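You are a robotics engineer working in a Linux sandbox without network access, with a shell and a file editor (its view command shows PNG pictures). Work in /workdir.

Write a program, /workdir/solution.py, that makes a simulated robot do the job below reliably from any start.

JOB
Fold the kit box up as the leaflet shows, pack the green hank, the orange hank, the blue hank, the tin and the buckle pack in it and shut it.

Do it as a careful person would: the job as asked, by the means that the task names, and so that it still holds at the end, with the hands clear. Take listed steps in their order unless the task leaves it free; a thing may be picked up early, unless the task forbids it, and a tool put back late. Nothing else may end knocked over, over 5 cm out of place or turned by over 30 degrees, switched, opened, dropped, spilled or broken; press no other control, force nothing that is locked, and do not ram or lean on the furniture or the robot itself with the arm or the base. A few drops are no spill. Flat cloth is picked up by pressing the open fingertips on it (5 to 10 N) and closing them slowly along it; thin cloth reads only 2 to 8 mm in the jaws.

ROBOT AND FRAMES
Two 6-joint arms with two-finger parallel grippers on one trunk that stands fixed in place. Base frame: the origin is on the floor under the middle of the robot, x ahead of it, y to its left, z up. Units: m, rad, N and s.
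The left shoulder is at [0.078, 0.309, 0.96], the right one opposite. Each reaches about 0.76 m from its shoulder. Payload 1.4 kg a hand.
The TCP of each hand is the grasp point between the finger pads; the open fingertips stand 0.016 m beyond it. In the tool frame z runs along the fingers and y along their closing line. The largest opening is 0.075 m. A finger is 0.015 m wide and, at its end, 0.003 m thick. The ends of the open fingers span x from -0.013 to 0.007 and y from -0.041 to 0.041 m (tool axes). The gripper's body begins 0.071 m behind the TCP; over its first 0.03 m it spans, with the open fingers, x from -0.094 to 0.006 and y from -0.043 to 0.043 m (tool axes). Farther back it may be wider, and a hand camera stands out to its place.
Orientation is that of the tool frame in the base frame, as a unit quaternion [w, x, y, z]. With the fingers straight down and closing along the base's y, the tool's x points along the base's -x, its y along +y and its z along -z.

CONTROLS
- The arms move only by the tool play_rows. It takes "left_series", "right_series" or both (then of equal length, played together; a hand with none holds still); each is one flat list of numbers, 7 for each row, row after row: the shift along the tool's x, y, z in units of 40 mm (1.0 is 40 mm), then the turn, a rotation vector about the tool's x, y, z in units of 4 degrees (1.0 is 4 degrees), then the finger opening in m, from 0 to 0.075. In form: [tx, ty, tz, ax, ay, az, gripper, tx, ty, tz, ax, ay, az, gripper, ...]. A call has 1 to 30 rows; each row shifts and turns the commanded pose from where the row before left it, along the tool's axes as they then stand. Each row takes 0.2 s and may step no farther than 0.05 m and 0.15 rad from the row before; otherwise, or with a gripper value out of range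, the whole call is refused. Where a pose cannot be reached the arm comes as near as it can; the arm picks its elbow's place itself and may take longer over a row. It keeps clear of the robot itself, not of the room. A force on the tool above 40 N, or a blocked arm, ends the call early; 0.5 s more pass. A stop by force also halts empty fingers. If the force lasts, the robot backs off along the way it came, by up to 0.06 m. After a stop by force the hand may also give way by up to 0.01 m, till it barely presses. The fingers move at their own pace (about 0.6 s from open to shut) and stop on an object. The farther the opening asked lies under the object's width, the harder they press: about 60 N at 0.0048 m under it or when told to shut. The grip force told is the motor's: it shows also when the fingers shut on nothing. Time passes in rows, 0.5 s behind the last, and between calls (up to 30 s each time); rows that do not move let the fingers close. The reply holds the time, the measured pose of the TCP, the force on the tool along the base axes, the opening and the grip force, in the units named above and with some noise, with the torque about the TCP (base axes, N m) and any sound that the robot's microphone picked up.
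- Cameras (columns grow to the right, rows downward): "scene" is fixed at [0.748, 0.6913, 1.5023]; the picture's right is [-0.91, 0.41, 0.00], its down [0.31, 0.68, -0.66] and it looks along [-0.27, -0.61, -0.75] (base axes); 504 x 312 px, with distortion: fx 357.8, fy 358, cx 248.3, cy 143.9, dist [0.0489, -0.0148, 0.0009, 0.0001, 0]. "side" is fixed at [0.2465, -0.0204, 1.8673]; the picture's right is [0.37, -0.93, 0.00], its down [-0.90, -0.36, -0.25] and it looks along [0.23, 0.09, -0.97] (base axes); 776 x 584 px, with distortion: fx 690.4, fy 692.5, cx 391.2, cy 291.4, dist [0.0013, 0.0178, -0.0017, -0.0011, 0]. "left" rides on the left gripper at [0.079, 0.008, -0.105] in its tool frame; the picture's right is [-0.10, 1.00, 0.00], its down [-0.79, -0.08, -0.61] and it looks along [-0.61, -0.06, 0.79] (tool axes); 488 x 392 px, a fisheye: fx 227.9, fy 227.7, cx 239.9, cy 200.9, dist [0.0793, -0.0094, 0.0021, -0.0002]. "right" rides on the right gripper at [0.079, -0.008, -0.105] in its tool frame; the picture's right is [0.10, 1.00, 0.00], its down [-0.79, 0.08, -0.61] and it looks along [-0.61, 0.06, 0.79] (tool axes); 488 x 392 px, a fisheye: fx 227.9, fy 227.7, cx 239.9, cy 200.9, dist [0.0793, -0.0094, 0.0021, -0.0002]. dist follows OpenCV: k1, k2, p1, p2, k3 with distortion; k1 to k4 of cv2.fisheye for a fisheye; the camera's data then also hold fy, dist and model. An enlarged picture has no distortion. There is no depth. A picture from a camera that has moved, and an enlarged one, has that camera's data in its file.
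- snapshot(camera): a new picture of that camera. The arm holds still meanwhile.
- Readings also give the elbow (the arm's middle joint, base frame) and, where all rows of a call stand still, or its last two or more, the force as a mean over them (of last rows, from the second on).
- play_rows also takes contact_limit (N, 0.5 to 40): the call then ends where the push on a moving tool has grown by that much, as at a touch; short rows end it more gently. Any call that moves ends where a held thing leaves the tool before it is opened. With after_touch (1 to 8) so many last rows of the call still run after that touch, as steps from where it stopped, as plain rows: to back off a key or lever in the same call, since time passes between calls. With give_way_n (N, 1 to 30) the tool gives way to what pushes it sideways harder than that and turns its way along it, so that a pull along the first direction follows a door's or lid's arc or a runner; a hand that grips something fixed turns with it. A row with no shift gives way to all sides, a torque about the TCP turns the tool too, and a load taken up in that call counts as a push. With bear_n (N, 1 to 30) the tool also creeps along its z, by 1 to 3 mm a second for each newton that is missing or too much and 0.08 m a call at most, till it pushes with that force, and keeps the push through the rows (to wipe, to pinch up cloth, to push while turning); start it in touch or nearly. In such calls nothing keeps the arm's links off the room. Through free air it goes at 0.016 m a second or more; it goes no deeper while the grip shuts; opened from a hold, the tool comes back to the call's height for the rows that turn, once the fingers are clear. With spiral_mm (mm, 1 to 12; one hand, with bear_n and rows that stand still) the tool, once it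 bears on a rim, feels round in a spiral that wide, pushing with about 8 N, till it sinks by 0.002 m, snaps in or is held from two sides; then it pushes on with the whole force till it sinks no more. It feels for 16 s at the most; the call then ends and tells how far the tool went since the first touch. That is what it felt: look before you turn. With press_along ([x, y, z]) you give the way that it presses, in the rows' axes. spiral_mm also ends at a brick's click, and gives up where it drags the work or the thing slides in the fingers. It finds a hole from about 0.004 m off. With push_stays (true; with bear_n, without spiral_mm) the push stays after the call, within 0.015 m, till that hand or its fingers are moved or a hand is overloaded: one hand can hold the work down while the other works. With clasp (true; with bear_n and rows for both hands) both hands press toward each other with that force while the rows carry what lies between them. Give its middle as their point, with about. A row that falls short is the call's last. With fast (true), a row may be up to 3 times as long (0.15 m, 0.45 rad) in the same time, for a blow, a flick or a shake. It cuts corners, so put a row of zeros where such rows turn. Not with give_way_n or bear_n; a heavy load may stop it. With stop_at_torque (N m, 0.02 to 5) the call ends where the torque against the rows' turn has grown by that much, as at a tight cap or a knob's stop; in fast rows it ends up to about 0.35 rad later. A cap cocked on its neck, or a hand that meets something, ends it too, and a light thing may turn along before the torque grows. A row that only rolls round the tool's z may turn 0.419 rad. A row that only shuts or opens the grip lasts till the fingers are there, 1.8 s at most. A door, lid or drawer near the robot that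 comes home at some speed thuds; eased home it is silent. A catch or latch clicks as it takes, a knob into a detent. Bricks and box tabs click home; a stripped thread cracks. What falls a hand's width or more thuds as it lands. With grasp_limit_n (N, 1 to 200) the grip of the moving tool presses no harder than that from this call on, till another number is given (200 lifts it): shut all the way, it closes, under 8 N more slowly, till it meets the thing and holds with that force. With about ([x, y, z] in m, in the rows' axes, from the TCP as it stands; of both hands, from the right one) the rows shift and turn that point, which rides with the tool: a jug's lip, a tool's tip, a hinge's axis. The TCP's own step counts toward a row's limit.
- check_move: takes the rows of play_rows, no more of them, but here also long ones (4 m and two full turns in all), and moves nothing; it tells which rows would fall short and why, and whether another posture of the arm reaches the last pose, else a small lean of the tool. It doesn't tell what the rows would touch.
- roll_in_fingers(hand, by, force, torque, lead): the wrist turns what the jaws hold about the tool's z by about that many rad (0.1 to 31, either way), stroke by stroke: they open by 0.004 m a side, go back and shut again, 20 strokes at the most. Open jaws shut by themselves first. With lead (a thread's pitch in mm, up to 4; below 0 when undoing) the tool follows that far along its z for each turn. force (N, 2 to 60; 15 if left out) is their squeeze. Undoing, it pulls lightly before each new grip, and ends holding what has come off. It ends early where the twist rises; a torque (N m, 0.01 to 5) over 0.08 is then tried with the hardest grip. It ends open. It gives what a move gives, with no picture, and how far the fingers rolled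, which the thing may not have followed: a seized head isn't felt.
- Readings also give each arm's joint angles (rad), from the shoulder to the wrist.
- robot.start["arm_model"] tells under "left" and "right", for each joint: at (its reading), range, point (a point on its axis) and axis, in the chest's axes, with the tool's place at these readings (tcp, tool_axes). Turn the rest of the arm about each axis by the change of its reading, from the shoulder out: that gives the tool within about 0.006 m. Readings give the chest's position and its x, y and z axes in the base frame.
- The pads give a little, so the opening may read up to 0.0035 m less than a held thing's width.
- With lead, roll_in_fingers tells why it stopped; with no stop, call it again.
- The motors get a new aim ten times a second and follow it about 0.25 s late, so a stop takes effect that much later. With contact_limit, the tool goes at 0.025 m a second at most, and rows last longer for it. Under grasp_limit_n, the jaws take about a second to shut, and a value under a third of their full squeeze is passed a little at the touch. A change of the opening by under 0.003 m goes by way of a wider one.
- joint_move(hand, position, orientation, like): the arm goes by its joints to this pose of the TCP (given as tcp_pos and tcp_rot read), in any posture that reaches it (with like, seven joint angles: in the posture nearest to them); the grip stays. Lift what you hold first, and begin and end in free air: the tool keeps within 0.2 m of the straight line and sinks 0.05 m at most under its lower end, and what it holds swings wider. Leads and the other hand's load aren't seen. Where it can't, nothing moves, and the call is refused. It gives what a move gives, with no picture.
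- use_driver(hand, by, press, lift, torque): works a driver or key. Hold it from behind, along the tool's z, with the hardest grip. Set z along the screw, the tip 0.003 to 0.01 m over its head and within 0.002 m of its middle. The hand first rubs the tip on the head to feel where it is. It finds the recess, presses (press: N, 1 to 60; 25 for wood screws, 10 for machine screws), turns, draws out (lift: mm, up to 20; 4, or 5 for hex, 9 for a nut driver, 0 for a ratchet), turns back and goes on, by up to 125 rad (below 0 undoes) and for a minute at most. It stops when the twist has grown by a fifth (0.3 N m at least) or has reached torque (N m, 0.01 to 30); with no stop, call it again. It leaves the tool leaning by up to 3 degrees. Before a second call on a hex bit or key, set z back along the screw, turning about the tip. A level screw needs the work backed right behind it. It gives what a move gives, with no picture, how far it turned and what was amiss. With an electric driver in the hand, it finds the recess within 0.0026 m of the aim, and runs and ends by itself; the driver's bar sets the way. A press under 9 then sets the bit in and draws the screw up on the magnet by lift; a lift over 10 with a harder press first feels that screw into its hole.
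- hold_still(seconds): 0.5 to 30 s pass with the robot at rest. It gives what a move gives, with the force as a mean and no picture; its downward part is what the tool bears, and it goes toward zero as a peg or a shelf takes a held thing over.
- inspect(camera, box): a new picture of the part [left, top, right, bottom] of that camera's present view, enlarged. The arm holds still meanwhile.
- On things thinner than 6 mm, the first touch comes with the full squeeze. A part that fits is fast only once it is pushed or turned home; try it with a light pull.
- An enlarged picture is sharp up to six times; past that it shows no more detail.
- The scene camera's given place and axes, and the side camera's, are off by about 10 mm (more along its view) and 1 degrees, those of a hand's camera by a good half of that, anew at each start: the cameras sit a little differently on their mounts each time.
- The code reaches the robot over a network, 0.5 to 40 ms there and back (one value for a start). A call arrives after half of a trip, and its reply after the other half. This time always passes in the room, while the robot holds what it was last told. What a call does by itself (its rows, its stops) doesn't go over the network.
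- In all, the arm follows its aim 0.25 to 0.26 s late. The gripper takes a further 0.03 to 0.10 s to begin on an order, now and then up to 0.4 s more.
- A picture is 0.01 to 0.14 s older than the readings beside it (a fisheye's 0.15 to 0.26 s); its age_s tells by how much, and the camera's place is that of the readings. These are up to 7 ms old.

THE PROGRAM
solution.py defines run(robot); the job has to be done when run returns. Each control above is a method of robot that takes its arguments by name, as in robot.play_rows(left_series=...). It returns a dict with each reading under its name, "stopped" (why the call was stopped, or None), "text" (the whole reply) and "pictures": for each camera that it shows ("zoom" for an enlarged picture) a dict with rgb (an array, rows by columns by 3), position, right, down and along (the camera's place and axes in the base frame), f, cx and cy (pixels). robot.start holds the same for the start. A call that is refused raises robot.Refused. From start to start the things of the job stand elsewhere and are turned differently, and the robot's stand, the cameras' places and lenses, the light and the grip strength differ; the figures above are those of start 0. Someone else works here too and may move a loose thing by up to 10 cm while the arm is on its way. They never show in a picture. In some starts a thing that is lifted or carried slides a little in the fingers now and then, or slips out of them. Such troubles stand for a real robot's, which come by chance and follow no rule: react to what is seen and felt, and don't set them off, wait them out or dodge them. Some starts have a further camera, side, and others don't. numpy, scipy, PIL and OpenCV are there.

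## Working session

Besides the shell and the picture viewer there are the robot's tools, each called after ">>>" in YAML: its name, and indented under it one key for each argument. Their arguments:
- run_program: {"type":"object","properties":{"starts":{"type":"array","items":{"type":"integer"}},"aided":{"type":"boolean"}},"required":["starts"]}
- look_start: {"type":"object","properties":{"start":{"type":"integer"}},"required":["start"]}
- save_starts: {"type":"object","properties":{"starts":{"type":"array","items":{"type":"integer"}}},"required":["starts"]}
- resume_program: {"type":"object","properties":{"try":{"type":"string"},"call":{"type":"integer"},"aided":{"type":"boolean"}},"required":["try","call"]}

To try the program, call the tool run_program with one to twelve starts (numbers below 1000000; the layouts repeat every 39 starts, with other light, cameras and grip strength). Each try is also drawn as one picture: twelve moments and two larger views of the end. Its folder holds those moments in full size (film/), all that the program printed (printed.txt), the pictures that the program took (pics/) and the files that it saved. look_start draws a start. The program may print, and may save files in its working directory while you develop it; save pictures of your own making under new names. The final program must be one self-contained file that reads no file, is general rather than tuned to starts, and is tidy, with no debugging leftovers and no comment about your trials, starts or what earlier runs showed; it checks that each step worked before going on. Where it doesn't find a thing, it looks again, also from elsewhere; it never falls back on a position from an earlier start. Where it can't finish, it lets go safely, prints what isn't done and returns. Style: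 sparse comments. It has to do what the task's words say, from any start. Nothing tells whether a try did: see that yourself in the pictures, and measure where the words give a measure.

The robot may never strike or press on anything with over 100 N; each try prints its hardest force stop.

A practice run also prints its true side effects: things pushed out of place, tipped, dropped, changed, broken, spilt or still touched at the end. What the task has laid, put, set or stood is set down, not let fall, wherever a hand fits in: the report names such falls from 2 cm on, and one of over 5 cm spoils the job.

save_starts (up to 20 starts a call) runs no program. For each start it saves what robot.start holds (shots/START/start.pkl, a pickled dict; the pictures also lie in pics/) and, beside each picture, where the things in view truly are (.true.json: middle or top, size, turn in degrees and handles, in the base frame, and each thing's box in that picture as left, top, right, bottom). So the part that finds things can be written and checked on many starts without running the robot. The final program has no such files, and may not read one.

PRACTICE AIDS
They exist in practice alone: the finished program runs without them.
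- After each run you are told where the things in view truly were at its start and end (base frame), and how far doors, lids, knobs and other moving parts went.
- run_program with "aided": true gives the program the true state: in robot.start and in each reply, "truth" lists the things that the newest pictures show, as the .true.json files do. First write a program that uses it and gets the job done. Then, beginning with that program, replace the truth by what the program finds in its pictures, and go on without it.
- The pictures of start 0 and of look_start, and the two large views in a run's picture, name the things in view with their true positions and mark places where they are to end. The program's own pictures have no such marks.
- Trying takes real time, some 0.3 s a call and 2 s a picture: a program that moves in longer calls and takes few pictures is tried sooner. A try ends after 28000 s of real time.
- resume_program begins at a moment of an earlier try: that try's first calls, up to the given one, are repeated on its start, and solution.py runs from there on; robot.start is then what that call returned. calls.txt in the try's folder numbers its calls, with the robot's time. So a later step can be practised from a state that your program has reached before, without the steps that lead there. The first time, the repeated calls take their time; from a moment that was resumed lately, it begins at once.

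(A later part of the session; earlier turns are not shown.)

```bash
cd /workdir; cat src/c_world.py
```

```text
ARM_ERRORS = 22
BOX = 2 * ARM_ERRORS
WORKTOP = np.array([[0.16, -0.72], [0.9, 0.72]])
APEXES = np.array([[0.0057, -0.0395, TIP], [0.0057, 0.0395, TIP]])


def placed(view, position, A):
    return {**view, "position": position, "right": A[:, 0], "down": A[:, 1], "along": A[:, 2]}


def sample(image, pixels):
    pixels = pixels.astype(np.float32)
    return cv2.remap(image, pixels[..., 0], pixels[..., 1], cv2.INTER_LINEAR)


def balanced(view):
    """The picture in units of the table's white."""
    image = view["rgb"].astype(np.float32)
    light = image.sum(2) + 1
    pale = (np.ptp(image, axis=2) < 0.073 * light) & (light > np.percentile(light, 70))
    return image / (np.median(image[pale], 0) if pale.sum() > 50 else np.float32(200))


def card_map(image):
    """1 where a balanced picture shows card, -1 where it shows the table, and 0 elsewhere."""
    r, g, b = np.moveaxis(cv2.GaussianBlur(image, (0, 0), 0.8), 2, 0)
    light = (r + g + b) / 3 + 1e-3
    warm, hue = (r - b) / light, (g - b) / (r - b + 1e-6)
    card = (warm > 0.28) & (warm < 0.95) & (hue > 0.3) & (hue < 0.72) & (light > 0.1)
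    return card.astype(np.float32) - ((abs(warm) < 0.16) & (light > 0.42))


def uncovered(camera, centres, radii):
    """The pixels that none of these spheres hides."""
    mask = np.ones(camera["rgb"].shape[:2], np.uint8)
    circle = np.exp(2j * np.pi * np.arange(12) / 12)
    for centre, radius in zip(centres, radii):
        ray = unit(centre - camera["position"])
        if ray @ camera["along"] > 0.1:
            side = unit(np.cross(ray, camera["down"]))
            ring = centre + radius * (np.outer(circle.real, side) + np.outer(circle.imag, np.cross(ray, side)))
            cv2.fillPoly(mask, [project(camera, ring).clip(-9999, 9999).astype(np.int32)], 0)
    return mask


def shadow(camera, places):
    """The pixels that the card covers, at half size."""
    mask = np.zeros((np.array(camera["rgb"].shape[:2]) + 1) // 2, np.uint8)
    rings = [RINGS[name] @ R.T + t for name, (R, t) in places.items()]
    pixels = (project(camera, np.vstack(rings)) * 8).clip(-99999, 99999).astype(np.int32)
    for ring in np.split(pixels, np.cumsum([len(ring) for ring in rings[:-1]])):
        cv2.fillPoly(mask, [ring], 1, shift=4)
    return mask


def open_edges(camera, places, names, clear=()):
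    """Both ends, in the picture, of each piece of these panels' edges that no card hides."""
    rims = [(np.c_[RIMS[name][:, :2], np.full(len(RIMS[name]), CARD / 2)] @ places[name][0].T + places[name][1],
             RIMS[name][:, 2:] @ places[name][0][:, :2].T, RIMS[name][:, :1:-1] * [-1, 1] @ places[name][0][:, :2].T)
            for name in names]
    X, out, along = map(np.concatenate, zip(*rims))
    eye, solid = camera["position"], {name: place for name, place in places.items() if name not in clear}
    keep = (cast(solid, eye, X + out * 0.001)[1] > 0.96) & (unit(X - eye) @ camera["along"] > 0.3)
    return project(camera, (X - along * 0.003)[keep]), project(camera, (X + along * 0.003)[keep])


def find_fingertips(view):
    """Where the open fingers end in their own camera's picture, or None."""
    expected = project(placed(view, view["mount"], view["axes"]), APEXES)
    light, found = view["rgb"].astype(np.float32).max(2), []
    for x, y in expected.astype(int):
        patch = cv2.resize(light[y - 30:y + 45, x - 30:x + 31], None, fx=4, fy=4, interpolation=cv2.INTER_CUBIC)
        level = (np.percentile(patch[-60:], 20) + np.percentile(patch[:120], 30)) / 2
        labels = cv2.connectedComponents((patch < level).astype(np.uint8))[1]
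        low = labels[-8:][labels[-8:] > 0]
        if not len(low):
            return None
        rows, columns = np.nonzero(labels == np.bincount(low).argmax())
        top = rows.min()
        if top < 8 or np.ptp(columns[rows < top + 16]) > 48:
            return None
        found.append([(columns[rows < top + 8].mean() + 0.5) / 4 + x - 30.5, top / 4 + y - 30.5])
    split = np.diff(found - expected, axis=0)[0]
    return np.array(found) if abs(split[0]) < 18 and abs(split[1]) < 4.5 else None


class World:
    """A Kalman filter over both arms' errors, the box's place and its crease angles.

    An arm's errors are its joints' offsets and sag, its foot's shift and tilt, and its camera's shift and tilt.
    The fingertips stay near their readings, so an offset at the wrist goes with one at the foot that makes up for it.
    """

    def __init__(self, arms):
        self.arms = arms
        usual = np.r_[rad([0, 0.35, 0.15, 0, 0, 0, 0.04, 0, 0.44, 0.92]), mm([0.6, 0, -1]), rad([0, -1, 0]), np.zeros(6)]
        root = np.diag(np.r_[rad([0.25, 0.25, 0.25, 3.2, 2.4, 2.4, 0.02, 0.04, 0.14, 0.25]), mm([1.5, 1.8, 1]),
                             rad([0.25, 0.3, 0.15]), mm([5, 4, 6]), rad([0.55] * 3)])
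        root[[2, 10, 12], 3] = root[3, 3] * np.array([0.05, 0.27, -0.02])
        root[[0, 2], 4] = root[4, 4] * np.array([0.34, -0.09])
        self.P = block_diag(*[root @ root.T] * 2, np.diag(np.square([0.01, 0.01, 0.03] + [1e-3] * len(CREASES))))
        self.x, self.fixed, self.table = np.r_[usual, usual, np.zeros(len(self.P) - BOX)], set(), WORKTOP

    def errors(self, hand):
        return self.x[HANDS.index(hand) * ARM_ERRORS:][:ARM_ERRORS]

    def spheres(self, hand, Q, *grip):
        """The spheres that cover an arm where it truly is at these joint readings."""
        e = self.errors(hand)
        centres, radii = self.arms[hand].spheres(Q + e[:6], *grip)
        return centres + e[10:13], radii

    def weight_moments(self, hand, q):
        p, R, P, A = self.arms[hand].fk(q, True)
        centres = np.array([(P[1] + P[2]) / 2, (P[2] + P[3]) / 2, P[4], P[5], p + R @ [-0.04, 0, -0.09]])
        weights = np.array([13.7, 9.8, 4.4, 3.9, 6.9])
        levers = np.array([weights[j - 1:] @ (centres[j - 1:] - P[j]) for j in (1, 2, 3, 4)])
        return A[1:5, 1] * levers[:, 0] - A[1:5, 0] * levers[:, 1]

    def tool(self, hand, q, slopes=False):
        """The tool's true pose at these joint readings, and how it moves with the arm's errors."""
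        arm, e, moments = self.arms[hand], self.errors(hand), self.weight_moments(hand, q)
        p, R, J = arm.jacobian(q + e[:6] + np.r_[0, e[6:10] * moments, 0])
        E, foot = expm(e[13:16]), arm.points[0]
        p, R = foot + E @ (p - foot) + e[10:13], E @ R
        if not slopes:
            return p, R
        stand = np.eye(6)
        stand[:3, 3:] = -skew(p - foot)
        return p, R, np.hstack([J, J[:, 1:5] * moments, stand])

    def readings(self, hand, p, R, q):
        """The joint readings, near q, at which the tool truly has this pose."""
        limits = self.arms[hand].limits
        for _ in range(30):
            a, B, J = self.tool(hand, q, True)
            miss = np.r_[p - a, 0.2 * logm(R @ B.T)]
            if norm(miss) < 1e-4:
                break
            J = J[:, :6] * np.repeat([1, 0.2], 3)[:, None]
            step = J.T @ np.linalg.solve(J @ J.T + 1e-4 * np.eye(6), miss)
            q = np.clip(q + step * min(1, 0.5 / abs(step).max()), limits[:, 0] + 0.02, limits[:, 1] - 0.02)
        if norm(miss) > 0.008:
            raise Trouble(f"the {hand} hand cannot reach its aim")
        return q

    def camera(self, view):
        """A hand picture's camera at its true place, and how that place moves with the state."""
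        e, k = self.errors(view["hand"]), HANDS.index(view["hand"]) * ARM_ERRORS
        p, R, J = self.tool(view["hand"], view["q"], True)
        position = p + R @ (view["mount"] + e[16:19])
        J[:3] -= skew(position - p) @ J[3:]
        H = np.zeros((6, len(self.x)))
        H[:, k:k + 16], H[:3, k + 16:k + 19], H[3:, k + 19:k + 22] = J, R, R
        return placed(view, position, R @ expm(e[19:22]) @ view["axes"]), H

    def place(self):
        return self.x[BOX:BOX + 3].copy()

    def put(self, place, shift, degrees):
        k = slice(BOX, BOX + 3)
        self.x[k], self.P[k], self.P[:, k] = place, 0, 0
        self.loosen(shift, degrees)

    def frame(self, box=None):
        box = self.x[BOX:] if box is None else box
        return expm(EZ * box[2]), np.array([box[0], box[1], TABLE])

    def angles(self, box=None):
        return dict(zip(CREASES, deg((self.x[BOX:] if box is None else box)[3:])))

    def places(self, box=None):
        return fold(self.angles(box), *self.frame(box))

    def loosen(self, shift, degrees):
        k = np.arange(BOX, BOX + 3)
        self.P[k, k] += np.square([shift, shift, rad(degrees)])

    def expect(self, crease, degrees, spread):
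        i = BOX + 3 + CREASES.index(crease)
        self.P[i], self.P[:, i] = 0, 0
        self.x[i], self.P[i, i] = rad(degrees), rad(spread) ** 2

    def unsettle(self, crease, degrees):
        i = BOX + 3 + CREASES.index(crease)
        self.P[i, i] += rad(degrees) ** 2 * (crease not in self.fixed)

    def fix(self, creases, degrees):
        for crease in creases:
            self.expect(crease, degrees, 0.5)
            self.fixed.add(crease)

    def see_fingertips(self, view):
        found = find_fingertips(view)
        if found is None:
            return

        def expected(e):
            return project(placed(view, view["mount"] + e[:3], expm(e[3:]) @ view["axes"]), APEXES).ravel()

        k, before = HANDS.index(view["hand"]) * ARM_ERRORS + 16, self.x.copy()
        for _ in range(3):
            e, H = self.x[k:k + 6], np.zeros((4, len(self.x)))
            H[:, k:k + 6] = np.array([(expected(e + d) - expected(e)) / 1e-5 for d in np.eye(6) * 1e-5]).T
            gain = self.P @ H.T @ np.linalg.inv(H @ self.P @ H.T + np.eye(4) * 0.16)
            self.x = before + gain @ (found.ravel() - expected(e) + H @ (self.x - before))
        self.P -= gain @ H @ self.P

    def silhouette(self, camera, box):
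        """Points on the card's edges that stand against the table: place, direction, outward normal and panel."""
        places, eye, rows = self.places(box), camera["position"], []
        for i, (name, (R, t)) in enumerate(places.items()):
            at, out, e = RIMS[name][:, :2], RIMS[name][:, 2:], R.T @ (eye - t)
            z = np.where((((e[:2] - at) * out).sum(1) > 0) == (e[2] > CARD / 2), 0, CARD)
            rows.append((np.c_[at, z] @ R.T + t, np.c_[-out[:, 1], out[:, 0], 0 * z] @ R.T,
                         np.c_[out, z / CARD - 0.5] @ R.T, np.full(len(z), i)))
        X, D, out, who = map(np.concatenate, zip(*rows))
        N = unit(np.cross(D, X - eye))
        N *= np.sign((N * out).sum(1))[:, None]
        pixels, size = project(camera, X), np.array(camera["rgb"].shape[1::-1])
        keep = ((pixels > 4) & (pixels < size - 5)).all(1) & (unit(X - eye) @ camera["along"] > 0.2)
        for beside in (0.003, 0.022):
            keep[keep] = cast(places, eye, (X + N * norm(X - eye, axis=1)[:, None] * beside)[keep])[0] < 0
        return X[keep], D[keep], N[keep], who[keep]

    def motion(self, X, who, box):
        """How points on the panels move with the box's place and creases."""
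        places, M = self.places(box), np.zeros((len(X), 3, len(box)))
        M[:, 0, 0] = M[:, 1, 1] = 1
        M[:, :, 2] = np.cross(EZ, X - places["base"][1])
        for i, name in enumerate(PANELS):
            own = who == i
            while name != "base" and own.any():
                panel = PANELS[name]
                R, t = places[panel.parent]
                M[own, :, 3 + CREASES.index(name)] = np.cross(R @ panel.axis, X[own] - R @ panel.pivot - t)
                name = panel.parent
        return M

    def linearised(self, camera, box):
        """The silhouette's pixels, their outward normals, their shifts with the state, and which have table behind."""
        X, D, N, who = self.silhouette(camera, box)
        pixels = project(camera, X)
        G = np.stack([(project(camera, X + e) - pixels) / 1e-4 for e in np.eye(3) * 1e-4], 2)
        normal = unit(np.einsum("nij,nj->ni", G, D))[:, ::-1] * [1, -1]
        normal *= np.sign(np.einsum("ni,nij,nj->n", normal, G, N))[:, None]
        g = np.einsum("ni,nij->nj", normal, G)
        J = np.c_[-g, -np.cross(X - camera["position"], g), np.einsum("nj,njk->nk", g, self.motion(X, who, box))]
        eye = camera["position"]
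        behind = eye[:2] + (X - eye)[:, :2] * (eye[2] - TABLE) / np.maximum(eye[2] - X[:, 2:], 1e-6)
        return pixels, normal, J, ((behind > self.table[0] + 0.005) & (behind < self.table[1])).all(1)

    def varied(self, camera, d):
        A = expm(d[3:6]) @ np.c_[camera["right"], camera["down"], camera["along"]]
        return placed(camera, camera["position"] + d[:3], A), self.x[BOX:] + d[6:]

    def search(self, first, S, labels):
        """The change of the camera's and the box's state that lays the card's shape best over the labels."""
        spread = np.sqrt(S.diagonal())
        firmer = np.r_[np.ones(9), np.minimum(1, rad(8) / spread[9:])]
        prior = np.linalg.inv(S * np.outer(firmer, firmer))

        def score(d):
            camera, box = self.varied(first, d)
            return cv2.sumElems(labels * shadow(camera, self.places(box)))[0] - 25 * np.sqrt(1 + d @ prior @ d)

        d = np.zeros(len(S))
        J = self.linearised(*self.varied(first, d))[2][:, :9]
        if len(J) < 10:
            return d
        root = np.linalg.cholesky(S[:9, :9])
        _, sizes, V = np.linalg.svd(J @ root / np.sqrt(len(J)), full_matrices=False)
        ways = [(size, np.r_[root @ v / size, d[9:]]) for size, v in zip(sizes, V)]
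        creases = [(spread[i], np.eye(len(d))[i]) for i in range(9, len(d)) if spread[i] > rad(2)]
        best = score(d)
        for step in (16, 8, 4, 2):
            for _ in range(6):
                before = best
                moves = [[way * step * k for k in (-2, -1, 1, 2)] for size, way in ways if size > step / 8]
                moves += [[way * rad(step / 2) * k for k in range(-6, 7) if 0 < rad(step / 2) * abs(k) < 5 * size]
                          for size, way in creases]
                for line in moves:
                    best, d = max([(best, d)] + [(score(d + move), d + move) for move in line], key=lambda e: e[0])
                if best < before + 5:
                    break
        return d

    def overlap(self, view):
        """The share of the believed card that a picture shows as table, and of the card shown that is believed."""
        camera = self.camera(view)[0]
        labels = (card_map(balanced(view)) * uncovered(camera, *view["arm"]))[::2, ::2]
        within = labels[shadow(camera, self.places()) > 0]
        return (within < 0).sum() / max(500, (within != 0).sum()), (within > 0).sum() / max(500, (labels > 0).sum())

    def gauge(self, view, crease, angles):
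        """The crease's angle at which its panel's edges, also those before other card, show best; and by how much."""
        image, camera = balanced(view), self.camera(view)[0]
        light = cv2.GaussianBlur(np.log(image.mean(2) + 0.06), (0, 0), 0.7)
        clear = uncovered(camera, *view["arm"]) & past_fingers(camera, image)
        labels, moving = (card_map(image) * clear)[::2, ::2], riders(crease)
        free = clear.astype(np.float32)
        for a, b in zip(*open_edges(camera, self.places(), set(PANELS) - set(moving), moving)):
            cv2.line(free, *np.round([a, b]).astype(int).tolist(), 0.3, 3)
        free *= clear

        def score(angle):
            places = fold({**self.angles(), crease: angle}, *self.frame())
            a, b = open_edges(camera, places, moving)
            area = cv2.sumElems(labels * shadow(camera, places))[0] / 5
            if not len(a):
                return area
            across = unit(b - a)[:, ::-1] * [1, -1]
            lines = np.linspace(a, b, 5, axis=1)[:, :, None] + np.arange(-3, 4)[:, None] * across[:, None, None]
            profile = sample(light, lines.reshape(len(a), -1, 2)).reshape(len(a), 5, -1).mean(1)
            step = abs(profile[:, 2:] - profile[:, :-2]).max(1)
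            weight = norm(b - a, axis=1) * sample(free, (a + b)[None] / 2)[0]
            return area + weight @ (np.minimum(step / 0.14, 1) - 0.5)

        scores = np.convolve(np.pad([score(angle) for angle in angles], 1, "edge"), [0.25, 0.5, 0.25], "valid")
        best = angles[scores.argmax()]
        return best, scores.max() - scores[abs(angles - best) > 15].max()

    def fit(self, view):
        """Fits the card to a hand picture, searching wider if need be; gives the share of its outline that matched."""
        best = self.fitted(view, 0)
        bent = np.array([abs(angle) > 3 and name not in self.fixed for name, angle in self.angles().items()])
        for enough, shift, spin, bend in ((0.8, 0.008, 3, 5), (0.6, 0.02, 7, 12)):
            if best[0] < enough:
                wide = self.fitted(view, np.r_[np.zeros(6), shift, shift, rad(spin), rad(bend) * bent])
                best = wide if wide[0] > best[0] + 10 * shift else best
        if best[0] > 0.5:
            self.x, self.P = best[1:]
        return best[0]

    def fitted(self, view, doubt):
        image = balanced(view)
        brown, light = image[..., 0] - image[..., 2], image.mean(2)
        first, H = self.camera(view)
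        clear = uncovered(first, *view["arm"]) & past_fingers(first, image)
        H = np.vstack([H, np.eye(len(self.x))[BOX:]])
        noise = np.diag(np.square([0.0006] * 3 + [0.0025] * 3 + [1e-5] * (len(H) - 6)))
        S = H @ self.P @ H.T + noise + np.eye(len(H)) * doubt ** 2
        d = self.search(first, S, (card_map(image) * clear)[::2, ::2])
        jump = np.r_[np.zeros(BOX), d[6:]] ** 2
        P = self.P + np.diag(np.where(jump > 4 * self.P.diagonal(), jump, 0))
        S = H @ P @ H.T + noise
        prior = np.linalg.inv(S)
        for reach in (8, 6, 4, 3, 2, 2):
            pixels, normal, J, backed = self.linearised(*self.varied(first, d))
            if len(J) < 25:
                return 0, self.x, self.P
            offset, found = find_edges(brown, light, pixels, normal, reach)
            seen = sample(clear * np.float32(1), pixels[None])[0] > 0.9
            step = np.zeros(len(d))
            for _ in range(4):
                miss = offset - J @ step
                weight = found * seen / (1 + (miss / (0.3 * reach)) ** 2) / (0.5 * reach) ** 2
                information = J.T @ (J * weight[:, None]) + prior
                step = np.linalg.solve(information, J.T @ (weight * offset) - prior @ d)
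            d = d + step
        matched = found & seen & (abs(miss) < 1)
        share = matched.sum() / max(50, (matched | seen & backed & (sample(light, pixels[None])[0] > 0.3)).sum())
        gain = P @ H.T @ prior
        P -= gain @ (S - np.linalg.inv(information)) @ gain.T
        return share, self.x + gain @ d, (P + P.T) / 2


def find_edges(brown, light, pixels, normal, reach):
    """How far along each normal the card gives way to the table, and whether it does."""
    steps = np.arange(-reach - 4, reach + 4.01, 0.5)
    lines = pixels[:, None] + steps[None, :, None] * normal[:, None]
    B, L = cv2.GaussianBlur(sample(brown, lines), (9, 1), 1.6), sample(light, lines)
    before, after = B[:, 1:-15], B[:, 15:-1]
    drop = (B[:, 6:-10] - B[:, 10:-6]) * ((L[:, 15:-1] > 0.3) & (before > 0.08) & (after < 0.6 * before)) + 1e-6
    best = (drop * (1 - 0.3 * (steps[8:-8] / reach) ** 2)).argmax(1)
    k, i = best.clip(1, drop.shape[1] - 2), np.arange(len(best))
    a, b, c = drop[i, k - 1], drop[i, k], drop[i, k + 1]
    return steps[k + 8] + 0.5 * np.clip(0.5 * (a - c) / (a - 2 * b + c - 1e-9), -1, 1), (b > 0.03) & (best == k)
```

```bash
cd /workdir; grep -n -A3 "stroke left wing" runs/110_start1045/log.txt | cut -c1-330 | grep -v "^--" | head -70; cat dev/fullrun.py | head -80
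```

```text
308:  stroke left wing flip -1 lean -20 tilt 34 along 0 pin 23.0 shut 17.3
309-636 gripped L tip -110 228 -0 | miss 2 -1 2 | F -3 -1 24 | w 65.9 g 13 stops so far: 3 {'left back ear': 95, 'left side': 89, 'right back ear': 95, 'wall top': 88} [(0.376, -0.06, 1.0, 0)]
310-  look 113 left 0.93 {'front wall': 90, 'wall top': 90, 'inner wall': 90, 'left side': 90, 'left front ear': 90, 'left back ear': 96, 'left wing': 41, 'right side': 90, 'right front ear': 90, 'right back ear': 96} [376.417 -59.416 361.517]
311-643 after L tip -105 227 82 | miss -1 2 1 | F 1 -3 -1 | w 74.5 g 0 stops so far: 3 {'left back ear': 95, 'left side': 89, 'right back ear': 95, 'wall top': 88} [(0.375, -0.061, 1.0, 0)]
317:  stroke left wing flip -1 lean -20 tilt 34 along 0 pin 23.0 shut 17.2
318-668 gripped L tip -110 225 -0 | miss 2 2 2 | F -4 -0 24 | w 66.0 g 12 stops so far: 3 {'left back ear': 95, 'left side': 89, 'right back ear': 95, 'wall top': 88} [(0.373, -0.061, 2.0, 0)]
319-  look 117 left 0.93 {'front wall': 90, 'wall top': 90, 'inner wall': 90, 'left side': 90, 'left front ear': 90, 'left back ear': 96, 'left wing': 40, 'right side': 90, 'right front ear': 90, 'right back ear': 96} [373.748 -59.569 361.848]
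320-675 after L tip -106 225 83 | miss -2 1 -0 | F 1 -3 -0 | w 75.1 g 0 stops so far: 3 {'left back ear': 95, 'left side': 89, 'right back ear': 95, 'wall top': 88} [(0.372, -0.061, 2.0, 0)]
328:  stroke left wing flip -1 lean -20 tilt 34 along 0 pin 23.0 shut 17.2
329-705 gripped L tip -108 226 0 | miss 0 1 1 | F -3 1 25 | w 67.8 g 12 stops so far: 3 {'left back ear': 95, 'left side': 89, 'right back ear': 95, 'wall top': 88} [(0.371, -0.061, 2.0, 0)]
330-  look 122 left 0.93 {'front wall': 90, 'wall top': 90, 'inner wall': 90, 'left side': 89, 'left front ear': 90, 'left back ear': 96, 'left wing': 41, 'right side': 90, 'right front ear': 90, 'right back ear': 96} [372.345 -59.205 362.03 ]
331-712 after L tip -105 226 83 | miss -3 1 -1 | F 2 -3 -1 | w 74.7 g 0 stops so far: 3 {'left back ear': 95, 'left side': 89, 'right back ear': 95, 'wall top': 88} [(0.371, -0.061, 2.0, 0)]
337:  stroke left wing flip -1 lean -20 tilt 34 along 0 pin 23.1 shut 17.3
338-741 gripped L tip -108 225 0 | miss 0 2 1 | F -5 1 24 | w 67.1 g 13 stops so far: 3 {'left back ear': 95, 'left side': 89, 'right back ear': 95, 'wall top': 88} [(0.37, -0.061, 2.0, 0)]
339-  look 126 left 1.00 {'front wall': 90, 'wall top': 90, 'inner wall': 90, 'left side': 89, 'left front ear': 90, 'left back ear': 96, 'left wing': 3, 'right side': 90, 'right front ear': 90, 'right back ear': 96} [369.16  -60.115 362.629]
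340-747 after L tip -104 226 86 | miss -2 2 -3 | F 1 -2 -1 | w 74.5 g 0 stops so far: 3 {'left lid wing': 1, 'left back ear': 95, 'left side': 89, 'right back ear': 95, 'wall top': 88} [(0.368, -0.062, 3.0, 0)]
342:  stroke left wing flip -1 lean -20 tilt 34 along 0 pin 23.0 shut 17.2
343-753 gripped L tip -109 226 0 | miss 1 1 1 | F -3 -0 24 | w 66.7 g 8 stops so far: 3 {'left lid wing': 1, 'left back ear': 95, 'left side': 89, 'right back ear': 95, 'wall top': 88} [(0.367, -0.062, 3.0, 0)]
344-  look 128 left 0.94 {'front wall': 90, 'wall top': 90, 'inner wall': 90, 'left side': 89, 'left front ear': 90, 'left back ear': 96, 'left wing': 33, 'right side': 90, 'right front ear': 90, 'right back ear': 96} [366.12  -61.324 363.325]
345-759 after L tip -104 226 85 | miss -1 3 -2 | F 1 -4 -0 | w 74.8 g 0 stops so far: 3 {'left lid wing': 7, 'left back ear': 95, 'left side': 89, 'right back ear': 95, 'wall top': 88} [(0.365, -0.063, 3.0, 0)]
363:  stroke left wing flip -1 lean -20 tilt 34 along 0 pin 23.1 shut 17.3
364-809 gripped L tip -109 225 0 | miss 2 2 2 | F -3 -1 23 | w 66.7 g 10 stops so far: 3 {'left lid wing': 7, 'left back ear': 94, 'left side': 90, 'right back ear': 95, 'wall top': 88} [(0.387, -0.064, 2.0, 0)]
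365-  look 135 left 0.93 {'front wall': 90, 'wall top': 89, 'inner wall': 90, 'left side': 90, 'left front ear': 90, 'left back ear': 96, 'left wing': 31, 'right side': 89, 'right front ear': 90, 'right back ear': 96} [386.711 -63.724 362.618]
366-815 after L tip -106 229 82 | miss 1 -1 0 | F 0 -0 -2 | w 75.1 g 0 stops so far: 3 {'left lid wing': 9, 'left back ear': 94, 'left side': 90, 'right back ear': 94, 'wall top': 88} [(0.385, -0.065, 3.0, 0)]
375:  stroke left wing flip 1 lean -20 tilt 20 along 0 pin 23.3 shut 18.7
376-847 gripped R tip -113 219 -3 | miss 5 8 6 | F -2 -0 24 | w 66.5 g 12 stops so far: 3 {'left lid wing': 9, 'left back ear': 94, 'left side': 90, 'right back ear': 94} [(0.394, -0.06, 3.0, 0)]
377-  look 141 right 1.00 {'front wall': 90, 'wall top': 89, 'inner wall': 90, 'left side': 90, 'left front ear': 90, 'left back ear': 96, 'left wing': 17, 'right side': 89, 'right front ear': 90, 'right back ear': 96} [396.739 -60.326 362.527]
378-854 after R tip -117 225 85 | miss 2 0 -3 | F -6 -6 -1 | w 74.7 g 0 stops so far: 3 {'left lid wing': 17, 'left back ear': 94, 'left side': 90, 'right back ear': 94} [(0.395, -0.059, 3.0, 0)]
380:  stroke left wing flip 1 lean -20 tilt 20 along 0 pin 24.4 shut 19.6
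381-861 gripped R tip -110 220 -2 | miss 3 7 6 | F -1 1 23 | w 69.1 g 10 stops so far: 3 {'left lid wing': 18, 'left back ear': 94, 'left side': 90, 'right back ear': 94} [(0.395, -0.059, 3.0, 0)]
382-  look 143 right 1.00 {'front wall': 90, 'wall top': 89, 'inner wall': 90, 'left side': 90, 'left front ear': 90, 'left back ear': 96, 'left wing': 20, 'right side': 89, 'right front ear': 90, 'right back ear': 96} [397.287 -59.442 362.029]
383-868 after R tip -112 228 85 | miss -1 -2 -2 | F -6 -6 -1 | w 74.7 g 0 stops so far: 3 {'left lid wing': 20, 'left back ear': 94, 'left side': 90, 'right back ear': 94} [(0.396, -0.059, 2.0, 0)]
388:  stroke left wing flip 1 lean -20 tilt 20 along 0 pin 25.1 shut 20.1
389-880 gripped R tip -111 221 -1 | miss 6 6 6 | F -1 1 22 | w 64.8 g 10 stops so far: 3 {'left lid wing': 21, 'left back ear': 94, 'left side': 90, 'right back ear': 94} [(0.396, -0.059, 2.0, 0)]
390-  look 146 right 1.00 {'front wall': 90, 'wall top': 89, 'inner wall': 90, 'left side': 90, 'left front ear': 90, 'left back ear': 96, 'left wing': 20, 'right side': 89, 'right front ear': 90, 'right back ear': 96} [398.004 -59.161 361.45 ]
391-888 after R tip -113 227 84 | miss 1 -0 -2 | F -5 -5 -1 | w 74.9 g 0 stops so far: 3 {'left lid wing': 21, 'left back ear': 94, 'left side': 90, 'right back ear': 94} [(0.397, -0.059, 2.0, 0)]
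393:  stroke left wing flip 1 lean 0 tilt 48 along 0 pin 25.2 shut 18.8
394-895 gripped L tip -112 230 1 | miss 6 -3 3 | F -1 -1 20 | w 65.9 g 13 stops so far: 3 {'left lid wing': 21, 'left back ear': 94, 'left side': 90, 'right back ear': 94, 'wall top': 88} [(0.396, -0.058, 2.0, 0)]
395-  look 148 left 1.00 {'front wall': 90, 'wall top': 89, 'inner wall': 90, 'left side': 90, 'left front ear': 90, 'left back ear': 96, 'left wing': 27, 'right side': 89, 'right front ear': 90, 'right back ear': 96} [397.265 -60.248 359.313]
396-902 after L tip -115 224 85 | miss -2 1 -2 | F 3 0 -0 | w 74.9 g 0 stops so far: 3 {'left lid wing': 26, 'left back ear': 94, 'left side': 90, 'right back ear': 94, 'wall top': 88} [(0.399, -0.061, 0.0, 0)]
exec(open('/workdir/dev/h.py').read())
def run(robot):
    attempt(Dev(Count(robot,0)),*STEPS)
```

```bash
cd /workdir; cat src/d_rig.py
```

```text
# An aim for a hand: the TCP's true pose, the opening, and the force and torque that the tool is to exert.
Key = namedtuple("Key", "p R width push", defaults=(None, np.zeros(6)))
STIFFNESS = np.array([80, 80, 80, 10, 10, 10.0])
FRICTION_LAG = np.array([0.005, 0.014, 0.009, 0.006, 0.008, 0.008])
DOWN = axes(-EZ, EY)
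TABLE_TOP = (np.eye(3), EZ * (TABLE - 0.5), np.array([2, 2, 0.5]))
TRUNK = [(np.eye(3), np.array([0, 0, 0.86]), np.array([0.158, 0.45, 0.06]))]
TRUNK += [(np.eye(3), np.array([0.06, y, 1]), np.array([0.075, 0.06, 0.12])) for y in (-0.3, 0.3)]
TRUNK += [(np.eye(3), np.array([0, 0, 0.96]), np.array([0.158, 0.18, 0.05]))]
FOREARM, FINGERS = 7, 6


def other(hand):
    return HANDS[hand == "left"]


def raised(key, height):
    return Key(key.p + EZ * height, key.R, key.width)


def led(lead, step):
    """The lead that overcomes the joints' friction after a step."""
    return np.clip(lead + 3 * step, -FRICTION_LAG, FRICTION_LAG)


def between(a, b, step=0.06):
    return np.linspace(a, b, int(abs(b - a).max() / step) + 2)


def gap_by_pose(ours, theirs):
    """The gap between two sets of spheres at each pair of their poses."""
    (a, r), (b, s) = ours, theirs
    return (norm(a[:, :, None] - b[:, None], axis=3) - r[:, None] - s).min((1, 2))


def sphere_gap(ours, theirs):
    """The least gap between two sets of spheres, at any of their poses."""
    (a, r), (b, s) = ours, theirs
    return (cdist(a.reshape(-1, 3), b.reshape(-1, 3)) - np.tile(r, len(a))[:, None] - np.tile(s, len(b))).min()


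class Rig:
    """Moves the arms along joint paths, leading the soft joints by their friction and by the force wanted."""

    def __init__(self, robot):
        self.robot = robot
        chest = np.array(robot.start["chest position"])
        self.arms = {h: Arm(robot.start["arm_model"][h], chest) for h in HANDS}
        self.world = World(self.arms)
        self.q, self.furniture, self.loose, self.astray, self.laden = {}, [], {}, set(), set()
        self.clicked = False
        self.note(robot.start)
        self.aim = dict(self.q)
        self.lead, self.bend, self.push = ({h: np.zeros(6) for h in HANDS} for _ in range(3))
        self.width = {h: min(OPEN, robot.start[h + "_width"]) for h in HANDS}

    def note(self, reply):
        self.reply = reply
        self.clicked |= any(line.startswith("heard") and "click" in line for line in reply.get("text", "").split("\n"))
        for h in HANDS:
            R = Rotation.from_quat(np.roll(reply[h + "_tcp_rot"], -1)).as_matrix()
            self.q[h] = self.arms[h].refine(reply[h + "_tcp_pos"], R, np.array(reply[h + "_joint angles"])[JOINTS])

    def pose(self, hand):
        return self.world.tool(hand, self.q[hand])

    def tip(self, hand):
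        p, R = self.pose(hand)
        return p + R[:, 2] * TIP

    def opening(self, hand):
        return self.reply[hand + "_width"]

    def wait(self, seconds):
        self.note(self.robot.hold_still(seconds=seconds))

    def steady(self, hand):
        """Waits while an outstretched arm sways, since a picture is older than its readings."""
        for _ in range(4 if self.q[hand][2] < 1.25 else 0):
            before = self.pose(hand)[0]
            self.wait(0.5)
            if norm(self.pose(hand)[0] - before) < 0.002:
                break

    def view(self, hand):
        self.steady(hand)
        picture = self.robot.snapshot(camera=hand)["pictures"][hand]
        p, R = self.arms[hand].fk(self.q[hand])
        far = other(hand)
        centres, radii = self.world.spheres(far, self.q[far], self.opening(far))
        held = self.tip(hand) + np.outer((-0.025, 0, 0.025)[:3 * (hand in self.laden)], R[:, 0]) - R[:, 2] * 0.01
        return {**picture, "hand": hand, "q": self.q[hand], "mount": R.T @ (picture["position"] - p),
                "arm": (np.vstack([centres[0], held]), np.r_[radii + 0.006, [0.028] * len(held)]),
                "opening": self.opening(hand),
                "axes": R.T @ np.c_[picture["right"], picture["down"], picture["along"]]}

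    def sent(self, hand):
        return self.aim[hand] + self.lead[hand] + self.bend[hand]

    def bending(self, hand, q, push):
        return self.arms[hand].jacobian(q)[2].T @ push / STIFFNESS if push.any() else np.zeros(6)

    def series(self, hand, Q, widths):
        poses = [self.arms[hand].fk(q) for q in Q]
        return np.array([[*(R.T @ (b - a) / 0.04), *(logm(R.T @ B) / rad(4)), np.clip(w, 0, OPEN)]
                         for (a, R), (b, B), w in zip(poses, poses[1:], widths)]).round(5)

    def send(self, sent, widths, **options):
        """Plays the steps between these joint aims, split where they are too long for a row."""
        scale = 3 if options.get("fast") else 1
        while len(next(iter(widths.values()))):
            rows = {h: self.series(h, sent[h][:31], widths[h]) for h in sent}
            long = np.flatnonzero(np.any([(norm(r[:, :3], axis=1) > 1.24 * scale) |
                                          (norm(r[:, 3:6], axis=1) > 2.13 * scale) for r in rows.values()], 0))
            if len(long):
                sent = {h: np.insert(Q, long + 1, (Q[long] + Q[long + 1]) / 2, 0) for h, Q in sent.items()}
                widths = {h: np.insert(w, long, w[long]) for h, w in widths.items()}
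                continue
            try:
                self.note(self.robot.play_rows(**{h + "_series": r.ravel().tolist() for h, r in rows.items()}, **options))
            except self.robot.Refused as refusal:
                self.halt(rows, Stopped(refusal))
            if self.reply["stopped"]:
                self.halt(HANDS, Stopped(self.reply["stopped"]))
            if "short" in self.reply["text"]:
                self.halt(rows, Short("an arm fell short of its aim"))
            sent, widths = {h: Q[30:] for h, Q in sent.items()}, {h: w[30:] for h, w in widths.items()}

    def halt(self, hands, why):
        log("WHY", [l for l in self.reply["text"].split("\n") if not l.startswith(("left", "right", "chest", "t:")) or "short" in l])
        for h in hands:
            self.aim[h] = self.q[h]
            self.lead[h], self.bend[h], self.push[h] = np.zeros((3, 6))
            self.astray.add(h)
        raise why

    def miss(self, hand):
        """How far the tool stands from its aim."""
        return norm(self.arms[hand].fk(self.aim[hand])[0] - self.arms[hand].fk(self.q[hand])[0])

    def realign(self, hand):
        """After a stop the arm's command is unknown; a joint move in free air sets it anew."""
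        p, R = self.arms[hand].fk(self.sent(hand))
        with suppress(self.robot.Refused):
            self.note(self.robot.joint_move(hand=hand, position=p.tolist(), like=np.insert(self.q[hand], 2, 0).tolist(),
                                            orientation=np.roll(Rotation.from_matrix(R).as_quat(), 1).tolist()))
            self.astray.discard(hand)
            self.wait(0.5)

    def play(self, paths, **options):
        """Plays each hand's rows of joint angles, opening and push."""
        count = max(map(len, paths.values()))
        sent, widths = {}, {}
        for h, path in paths.items():
            path = path + path[-1:] * (count - len(path))
            sent[h], widths[h] = [self.sent(h)], np.array([row[1] for row in path], float)
            for q, self.width[h], self.push[h] in path:
                self.lead[h] = led(self.lead[h], q - self.aim[h])
                self.aim[h], self.bend[h] = q, self.bending(h, q, self.push[h])
                sent[h].append(self.sent(h))
        self.send({h: np.array(Q) for h, Q in sent.items()}, widths, **options)

    def line(self, hand, keys, speed=0.12, spin=0.5):
        """Rows along straight pieces through the keys."""
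        q, width, push, rows = self.aim[hand], self.width[hand], self.push[hand], []
        p, R = self.world.tool(hand, q)
        for key in keys:
            twist, before, after = logm(key.R @ R.T), width, width if key.width is None else key.width
            seconds = max(norm(key.p - p) / speed, norm(twist) / spin, norm(key.push - push) / 25)
            n = max(1, round(seconds / 0.2 + 0.3))
            for s in np.arange(1, n + 1) / n:
                q = self.world.readings(hand, p + (key.p - p) * s, expm(twist * s) @ R, q)
                wanted = before + (after - before) * s
                if s == 1 or min(abs(wanted - width), abs(wanted - after)) > 0.0032:
                    width = wanted
                rows.append((q, width, push + (key.push - push) * s))
            p, R, push = key.p, key.R, key.push
        return rows

    def steps(self, hand, keys):
        """One row for each key."""
        q, rows = self.aim[hand], []
        for key in keys:
            q = self.world.readings(hand, key.p, key.R, q)
            rows.append((q, key.width, key.push))
        return rows

    def move(self, hand, keys, speed=0.12, spin=0.5, rest=0, **options):
        rows = self.line(hand, keys, speed, spin)
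        self.play({hand: rows + rows[-1:] * rest}, **options)

    def let_go(self, hand):
        """Eases a hand's push and lifts it straight up."""
        here = Key(*self.world.tool(hand, self.aim[hand]))
        self.move(hand, [here, raised(here, 0.07)], 0.2, rest=2)

    def settle(self, hand, tolerance=0.0015):
        """Trims the lead until the arm, in free air, stands at its aim."""
        for _ in range(2):
            if self.miss(hand) < tolerance:
                return
            before, miss, lead = self.sent(hand), self.aim[hand] - self.q[hand], self.lead[hand]
            trimmed = np.where(miss * lead > 0, lead + 0.8 * miss, np.sign(miss) * FRICTION_LAG * 0.8)
            self.lead[hand] = np.where(abs(miss) < 0.0012, lead, trimmed).clip(-2 * FRICTION_LAG, 2 * FRICTION_LAG)
            self.send({hand: np.array([before, self.sent(hand)])}, {hand: np.array([self.width[hand]])})

    def obstacles(self):
        return [TABLE_TOP, *self.furniture, *self.loose.values()]

    def clearance(self, hand, Q, width, blocks):
        centres, radii = self.world.spheres(hand, Q, width, hand in self.laden)
        return np.c_[each_gap(blocks, centres, radii), gaps(TRUNK, centres[:, FOREARM:], radii[FOREARM:]) + 0.015]

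    def apart(self, left, right, widths=(OPEN, OPEN)):
        """The gap between the arms at each pair of joint angles, truly and as the robot reckons it."""
        arms = list(zip(HANDS, (left, right), widths))
        return np.minimum(gap_by_pose(*(self.world.spheres(h, Q, w) for h, Q, w in arms)),
                          gap_by_pose(*(self.arms[h].spheres(Q, w) for h, Q, w in arms)))

    def bodies(self, hand, Q, width):
        """An arm's true spheres at the joint readings Q[0], followed by those of its commands Q[1]."""
        true, radii = self.world.spheres(hand, Q[0], width)
        return np.vstack([true, self.arms[hand].spheres(Q[1], width)[0]]), radii

    def solve(self, hand, key):
        e = self.world.errors(hand)
        return self.world.readings(hand, key.p, key.R, self.arms[hand].ik(key.p - e[10:13], key.R)[0][0] - e[:6])

    def parked(self, hand):
        side = 1 if hand == "left" else -1
        return Key(np.array([0.33, side * 0.32, TABLE + 0.23]), turn(EY, -15) @ DOWN)

    def lifted(self, hand, q):
        """The postures in reach that hold the hand higher."""
        p, R = self.arms[hand].fk(q)
        shifts = [EZ * z - R[:, 2] * z / 2 for z in (0.03, 0.06, 0.1)] + [EZ * 0.02 - R[:, 2] * 0.1]
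        Q, room = self.arms[hand].ik(p + shifts, [R] * 4)
        return list(Q[room > 0.02 + max(0, self.world.errors(hand)[3]) * (Q[:, 3] > 1.35)])

    def route(self, hand, goal, width, alone):
        """The shortest clear way to these joint angles, as a chain of postures."""
        start, blocks, far = self.aim[hand], self.obstacles() + slabs(self.world.places()), other(hand)

        def lifted(q):
            return [[]] + [[above] for above in self.lifted(hand, q)]

        def cost(chain):
            return sum(abs(b - a).max() + 0.1 for a, b in zip(chain, chain[1:]))

        def clearance(Q):
            gap, poses = self.clearance(hand, Q, width, blocks), {hand: Q, far: self.aim[far]}
            return np.c_[gap, self.apart(poses["left"], poses["right"], (width, width))] if alone else gap

        park = self.solve(hand, self.parked(hand))
        middles = [[], [(start + goal) / 4 + park / 2], [np.r_[park[:5], (start[5] + goal[5]) / 2]], [park]]
        chains = [[start, *a, *m, *b, goal] for a in lifted(start) for m in middles for b in lifted(goal)]
        ends = clearance(np.array([start, goal]))
        best = -1, None
        for chain in sorted(chains, key=cost):
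            Q = np.vstack([between(a, b) for a, b in zip(chain, chain[1:])])
            kept = (ends - 0.003 + 0.05 * abs(Q[:, None] - [start, goal]).max(2)[..., None]).min(1)
            slack = (clearance(Q) - np.minimum(kept, kept.min(1, keepdims=True).clip(0.014, 0.035))).min()
            if slack >= 0:
                return chain
            best = max(best, (slack, chain), key=lambda pair: pair[0])
        if best[0] < -0.02:
            raise Trouble(f"no clear way for the {hand} hand")
        return best[1]

    def pace(self, hand, chain, speed):
        rows = []
        for a, b in zip(chain, chain[1:]):
            steps = self.series(hand, np.linspace(a, b, 9), np.zeros(8))
            n = max(norm(steps[:, :3], axis=1).max(), norm(steps[:, 3:6], axis=1).max() / 2) * 8 / speed
            rows += list(np.linspace(a, b, int(n) + 2)[1:])
        return rows

    def in_reach(self, timed, skip=0):
        """Whether the robot, which keeps clear of itself, would follow these joint paths, apart from their first rows."""
        rows = {}
        for h, Q in timed.items():
            leads = list(itertools.accumulate(np.diff([self.aim[h], *Q], axis=0), led, initial=self.lead[h]))
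            picks = np.linspace(0, len(Q) - 1, min(len(Q), 30)).round().astype(int)
            sent = np.vstack([self.sent(h), (Q + leads[1:])[picks]])
            rows[h + "_series"] = self.series(h, sent, [self.width[h]] * 30).ravel().tolist()
        try:
            text = self.robot.check_move(**rows)["text"]
        except self.robot.Refused:
            return True
        if "short" in text: log("check", skip, text[:300])
        return all(int(row) <= skip for row in re.findall(r"short: row (?:\d+, )*(\d+)", text))

    def allows(self, hand, keys):
        """Whether the robot would follow these keys, coming from the parking places."""
        timed = {h: list(np.linspace(self.aim[h], self.solve(h, self.parked(h)), 4)[1:]) for h in HANDS}
        Q = [q + self.bending(hand, q, key.push) for key in keys for q in [self.solve(hand, key)]]
        timed[hand] += [*np.linspace(timed[hand][-1], [Q[0], *self.lifted(hand, Q[0])][-1], 4)[1:], *Q]
        timed[other(hand)] += timed[other(hand)][-1:] * (3 + len(Q))
        return self.in_reach({h: np.array(way) for h, way in timed.items()}, 6)

    def vet(self, hand, keys):
        """Makes sure, before anything is touched, that the robot will follow these keys."""
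        Q = [q + self.bending(hand, q, push) for q, _, push in self.steps(hand, keys)]
        if not self.in_reach({hand: np.array(Q)}):
            raise Barred("the robot is in its own way")

    def travel(self, goals, speed, checked=True):
        """Takes the hands to these keys, together or one behind the other; tells whether there was a way."""
        for h in sorted(self.astray & set(goals)):
            self.realign(h)
        widths = {h: self.width[h] if h not in goals or goals[h].width is None else goals[h].width for h in HANDS}
        ways = {h: [self.aim[h]] for h in HANDS}
        for h, key in goals.items():
            chain = self.route(h, self.solve(h, key), max(widths[h], self.width[h]), len(goals) == 1)
            ways[h] = self.pace(h, chain, speed)
        for wait, first in [(0, "left"), *itertools.product((3, 6, 12, 30) * (len(goals) - 1), HANDS)]:
            late = other(first)
            timed = {first: ways[first], late: [self.aim[late]] * min(wait, len(ways[first])) + ways[late]}
            count = max(map(len, timed.values()))
            timed = {h: np.array(Q + Q[-1:] * (count + 2 - len(Q))) for h, Q in timed.items()}
            gap = self.apart(*(timed[h] + self.bend[h] for h in HANDS), [widths[h] for h in HANDS])
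            clear = len(goals) == 1 or gap.min() > min(0.02, gap[0] - 0.004, gap[-1] - 0.004)
            if clear and (not checked or self.in_reach({h: timed[h] for h in goals})):
                paths = {h: [(q, widths[h], np.zeros(6)) for q in timed[h]] for h in goals}
                try:
                    self.play(paths, fast=speed > 1, **({} if self.laden else {"grasp_limit_n": 200}))
                except Short:
                    return False
                for h in goals:
                    if self.miss(h) > 0.014:
                        self.realign(h)
                return True
        return False

    def go(self, goals, speed=1.6):
        """Takes the hands through free air to these keys, if need be by way of their parking places."""
        for h in goals:
            if self.push[h].any():
                self.let_go(h)
        if self.travel(goals, speed):
            return
        log("detour", list(goals))
        waiting = list(goals)
        for checked in (True, True, False):
            waiting = [h for h in waiting if not self.travel({h: self.parked(h)}, speed, checked)]
        if not self.travel(goals, speed):
            raise Barred("the robot is in its own way")

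    def rate(self, hand, keys, blocks, beside=None):
        """The joint readings and commands for these keys, and their margin to limits and obstacles (1 is ample)."""
        arm, e = self.arms[hand], self.world.errors(hand)
        true, room = arm.ik([k.p - e[10:13] for k in keys], [k.R for k in keys])
        if room.min() < -0.05:
            return None, room.min() - 1
        bend = np.array([self.bending(hand, q, k.push) for q, k in zip(true, keys)])
        sent = true - e[:6] + bend
        room = min(room.min() + 0.05, (sent - arm.limits[:, 0]).min(), (arm.limits[:, 1] - sent).min())
        width = max(k.width or 0 for k in keys)
        Q = np.stack([true - e[:6], sent])
        centres, radii = self.bodies(hand, Q, width)
        gap = min(gaps(blocks, centres[:len(keys), :-FINGERS - 2], radii[:-FINGERS - 2]).min(),
                  gaps(self.furniture, centres[:len(keys)], radii).min(),
                  gaps(TRUNK, centres[:, FOREARM:], radii[FOREARM:]).min() - 0.007)
        if beside is not None:
            theirs = self.bodies(other(hand), np.broadcast_to(beside, Q.shape), 0)
            gap = min(gap, gap_by_pose(self.bodies(hand, Q, min(width, 0.05)), theirs).min() - 0.012)
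        return Q, min((room - 0.04) / 0.2, gap / 0.02, 1)
```

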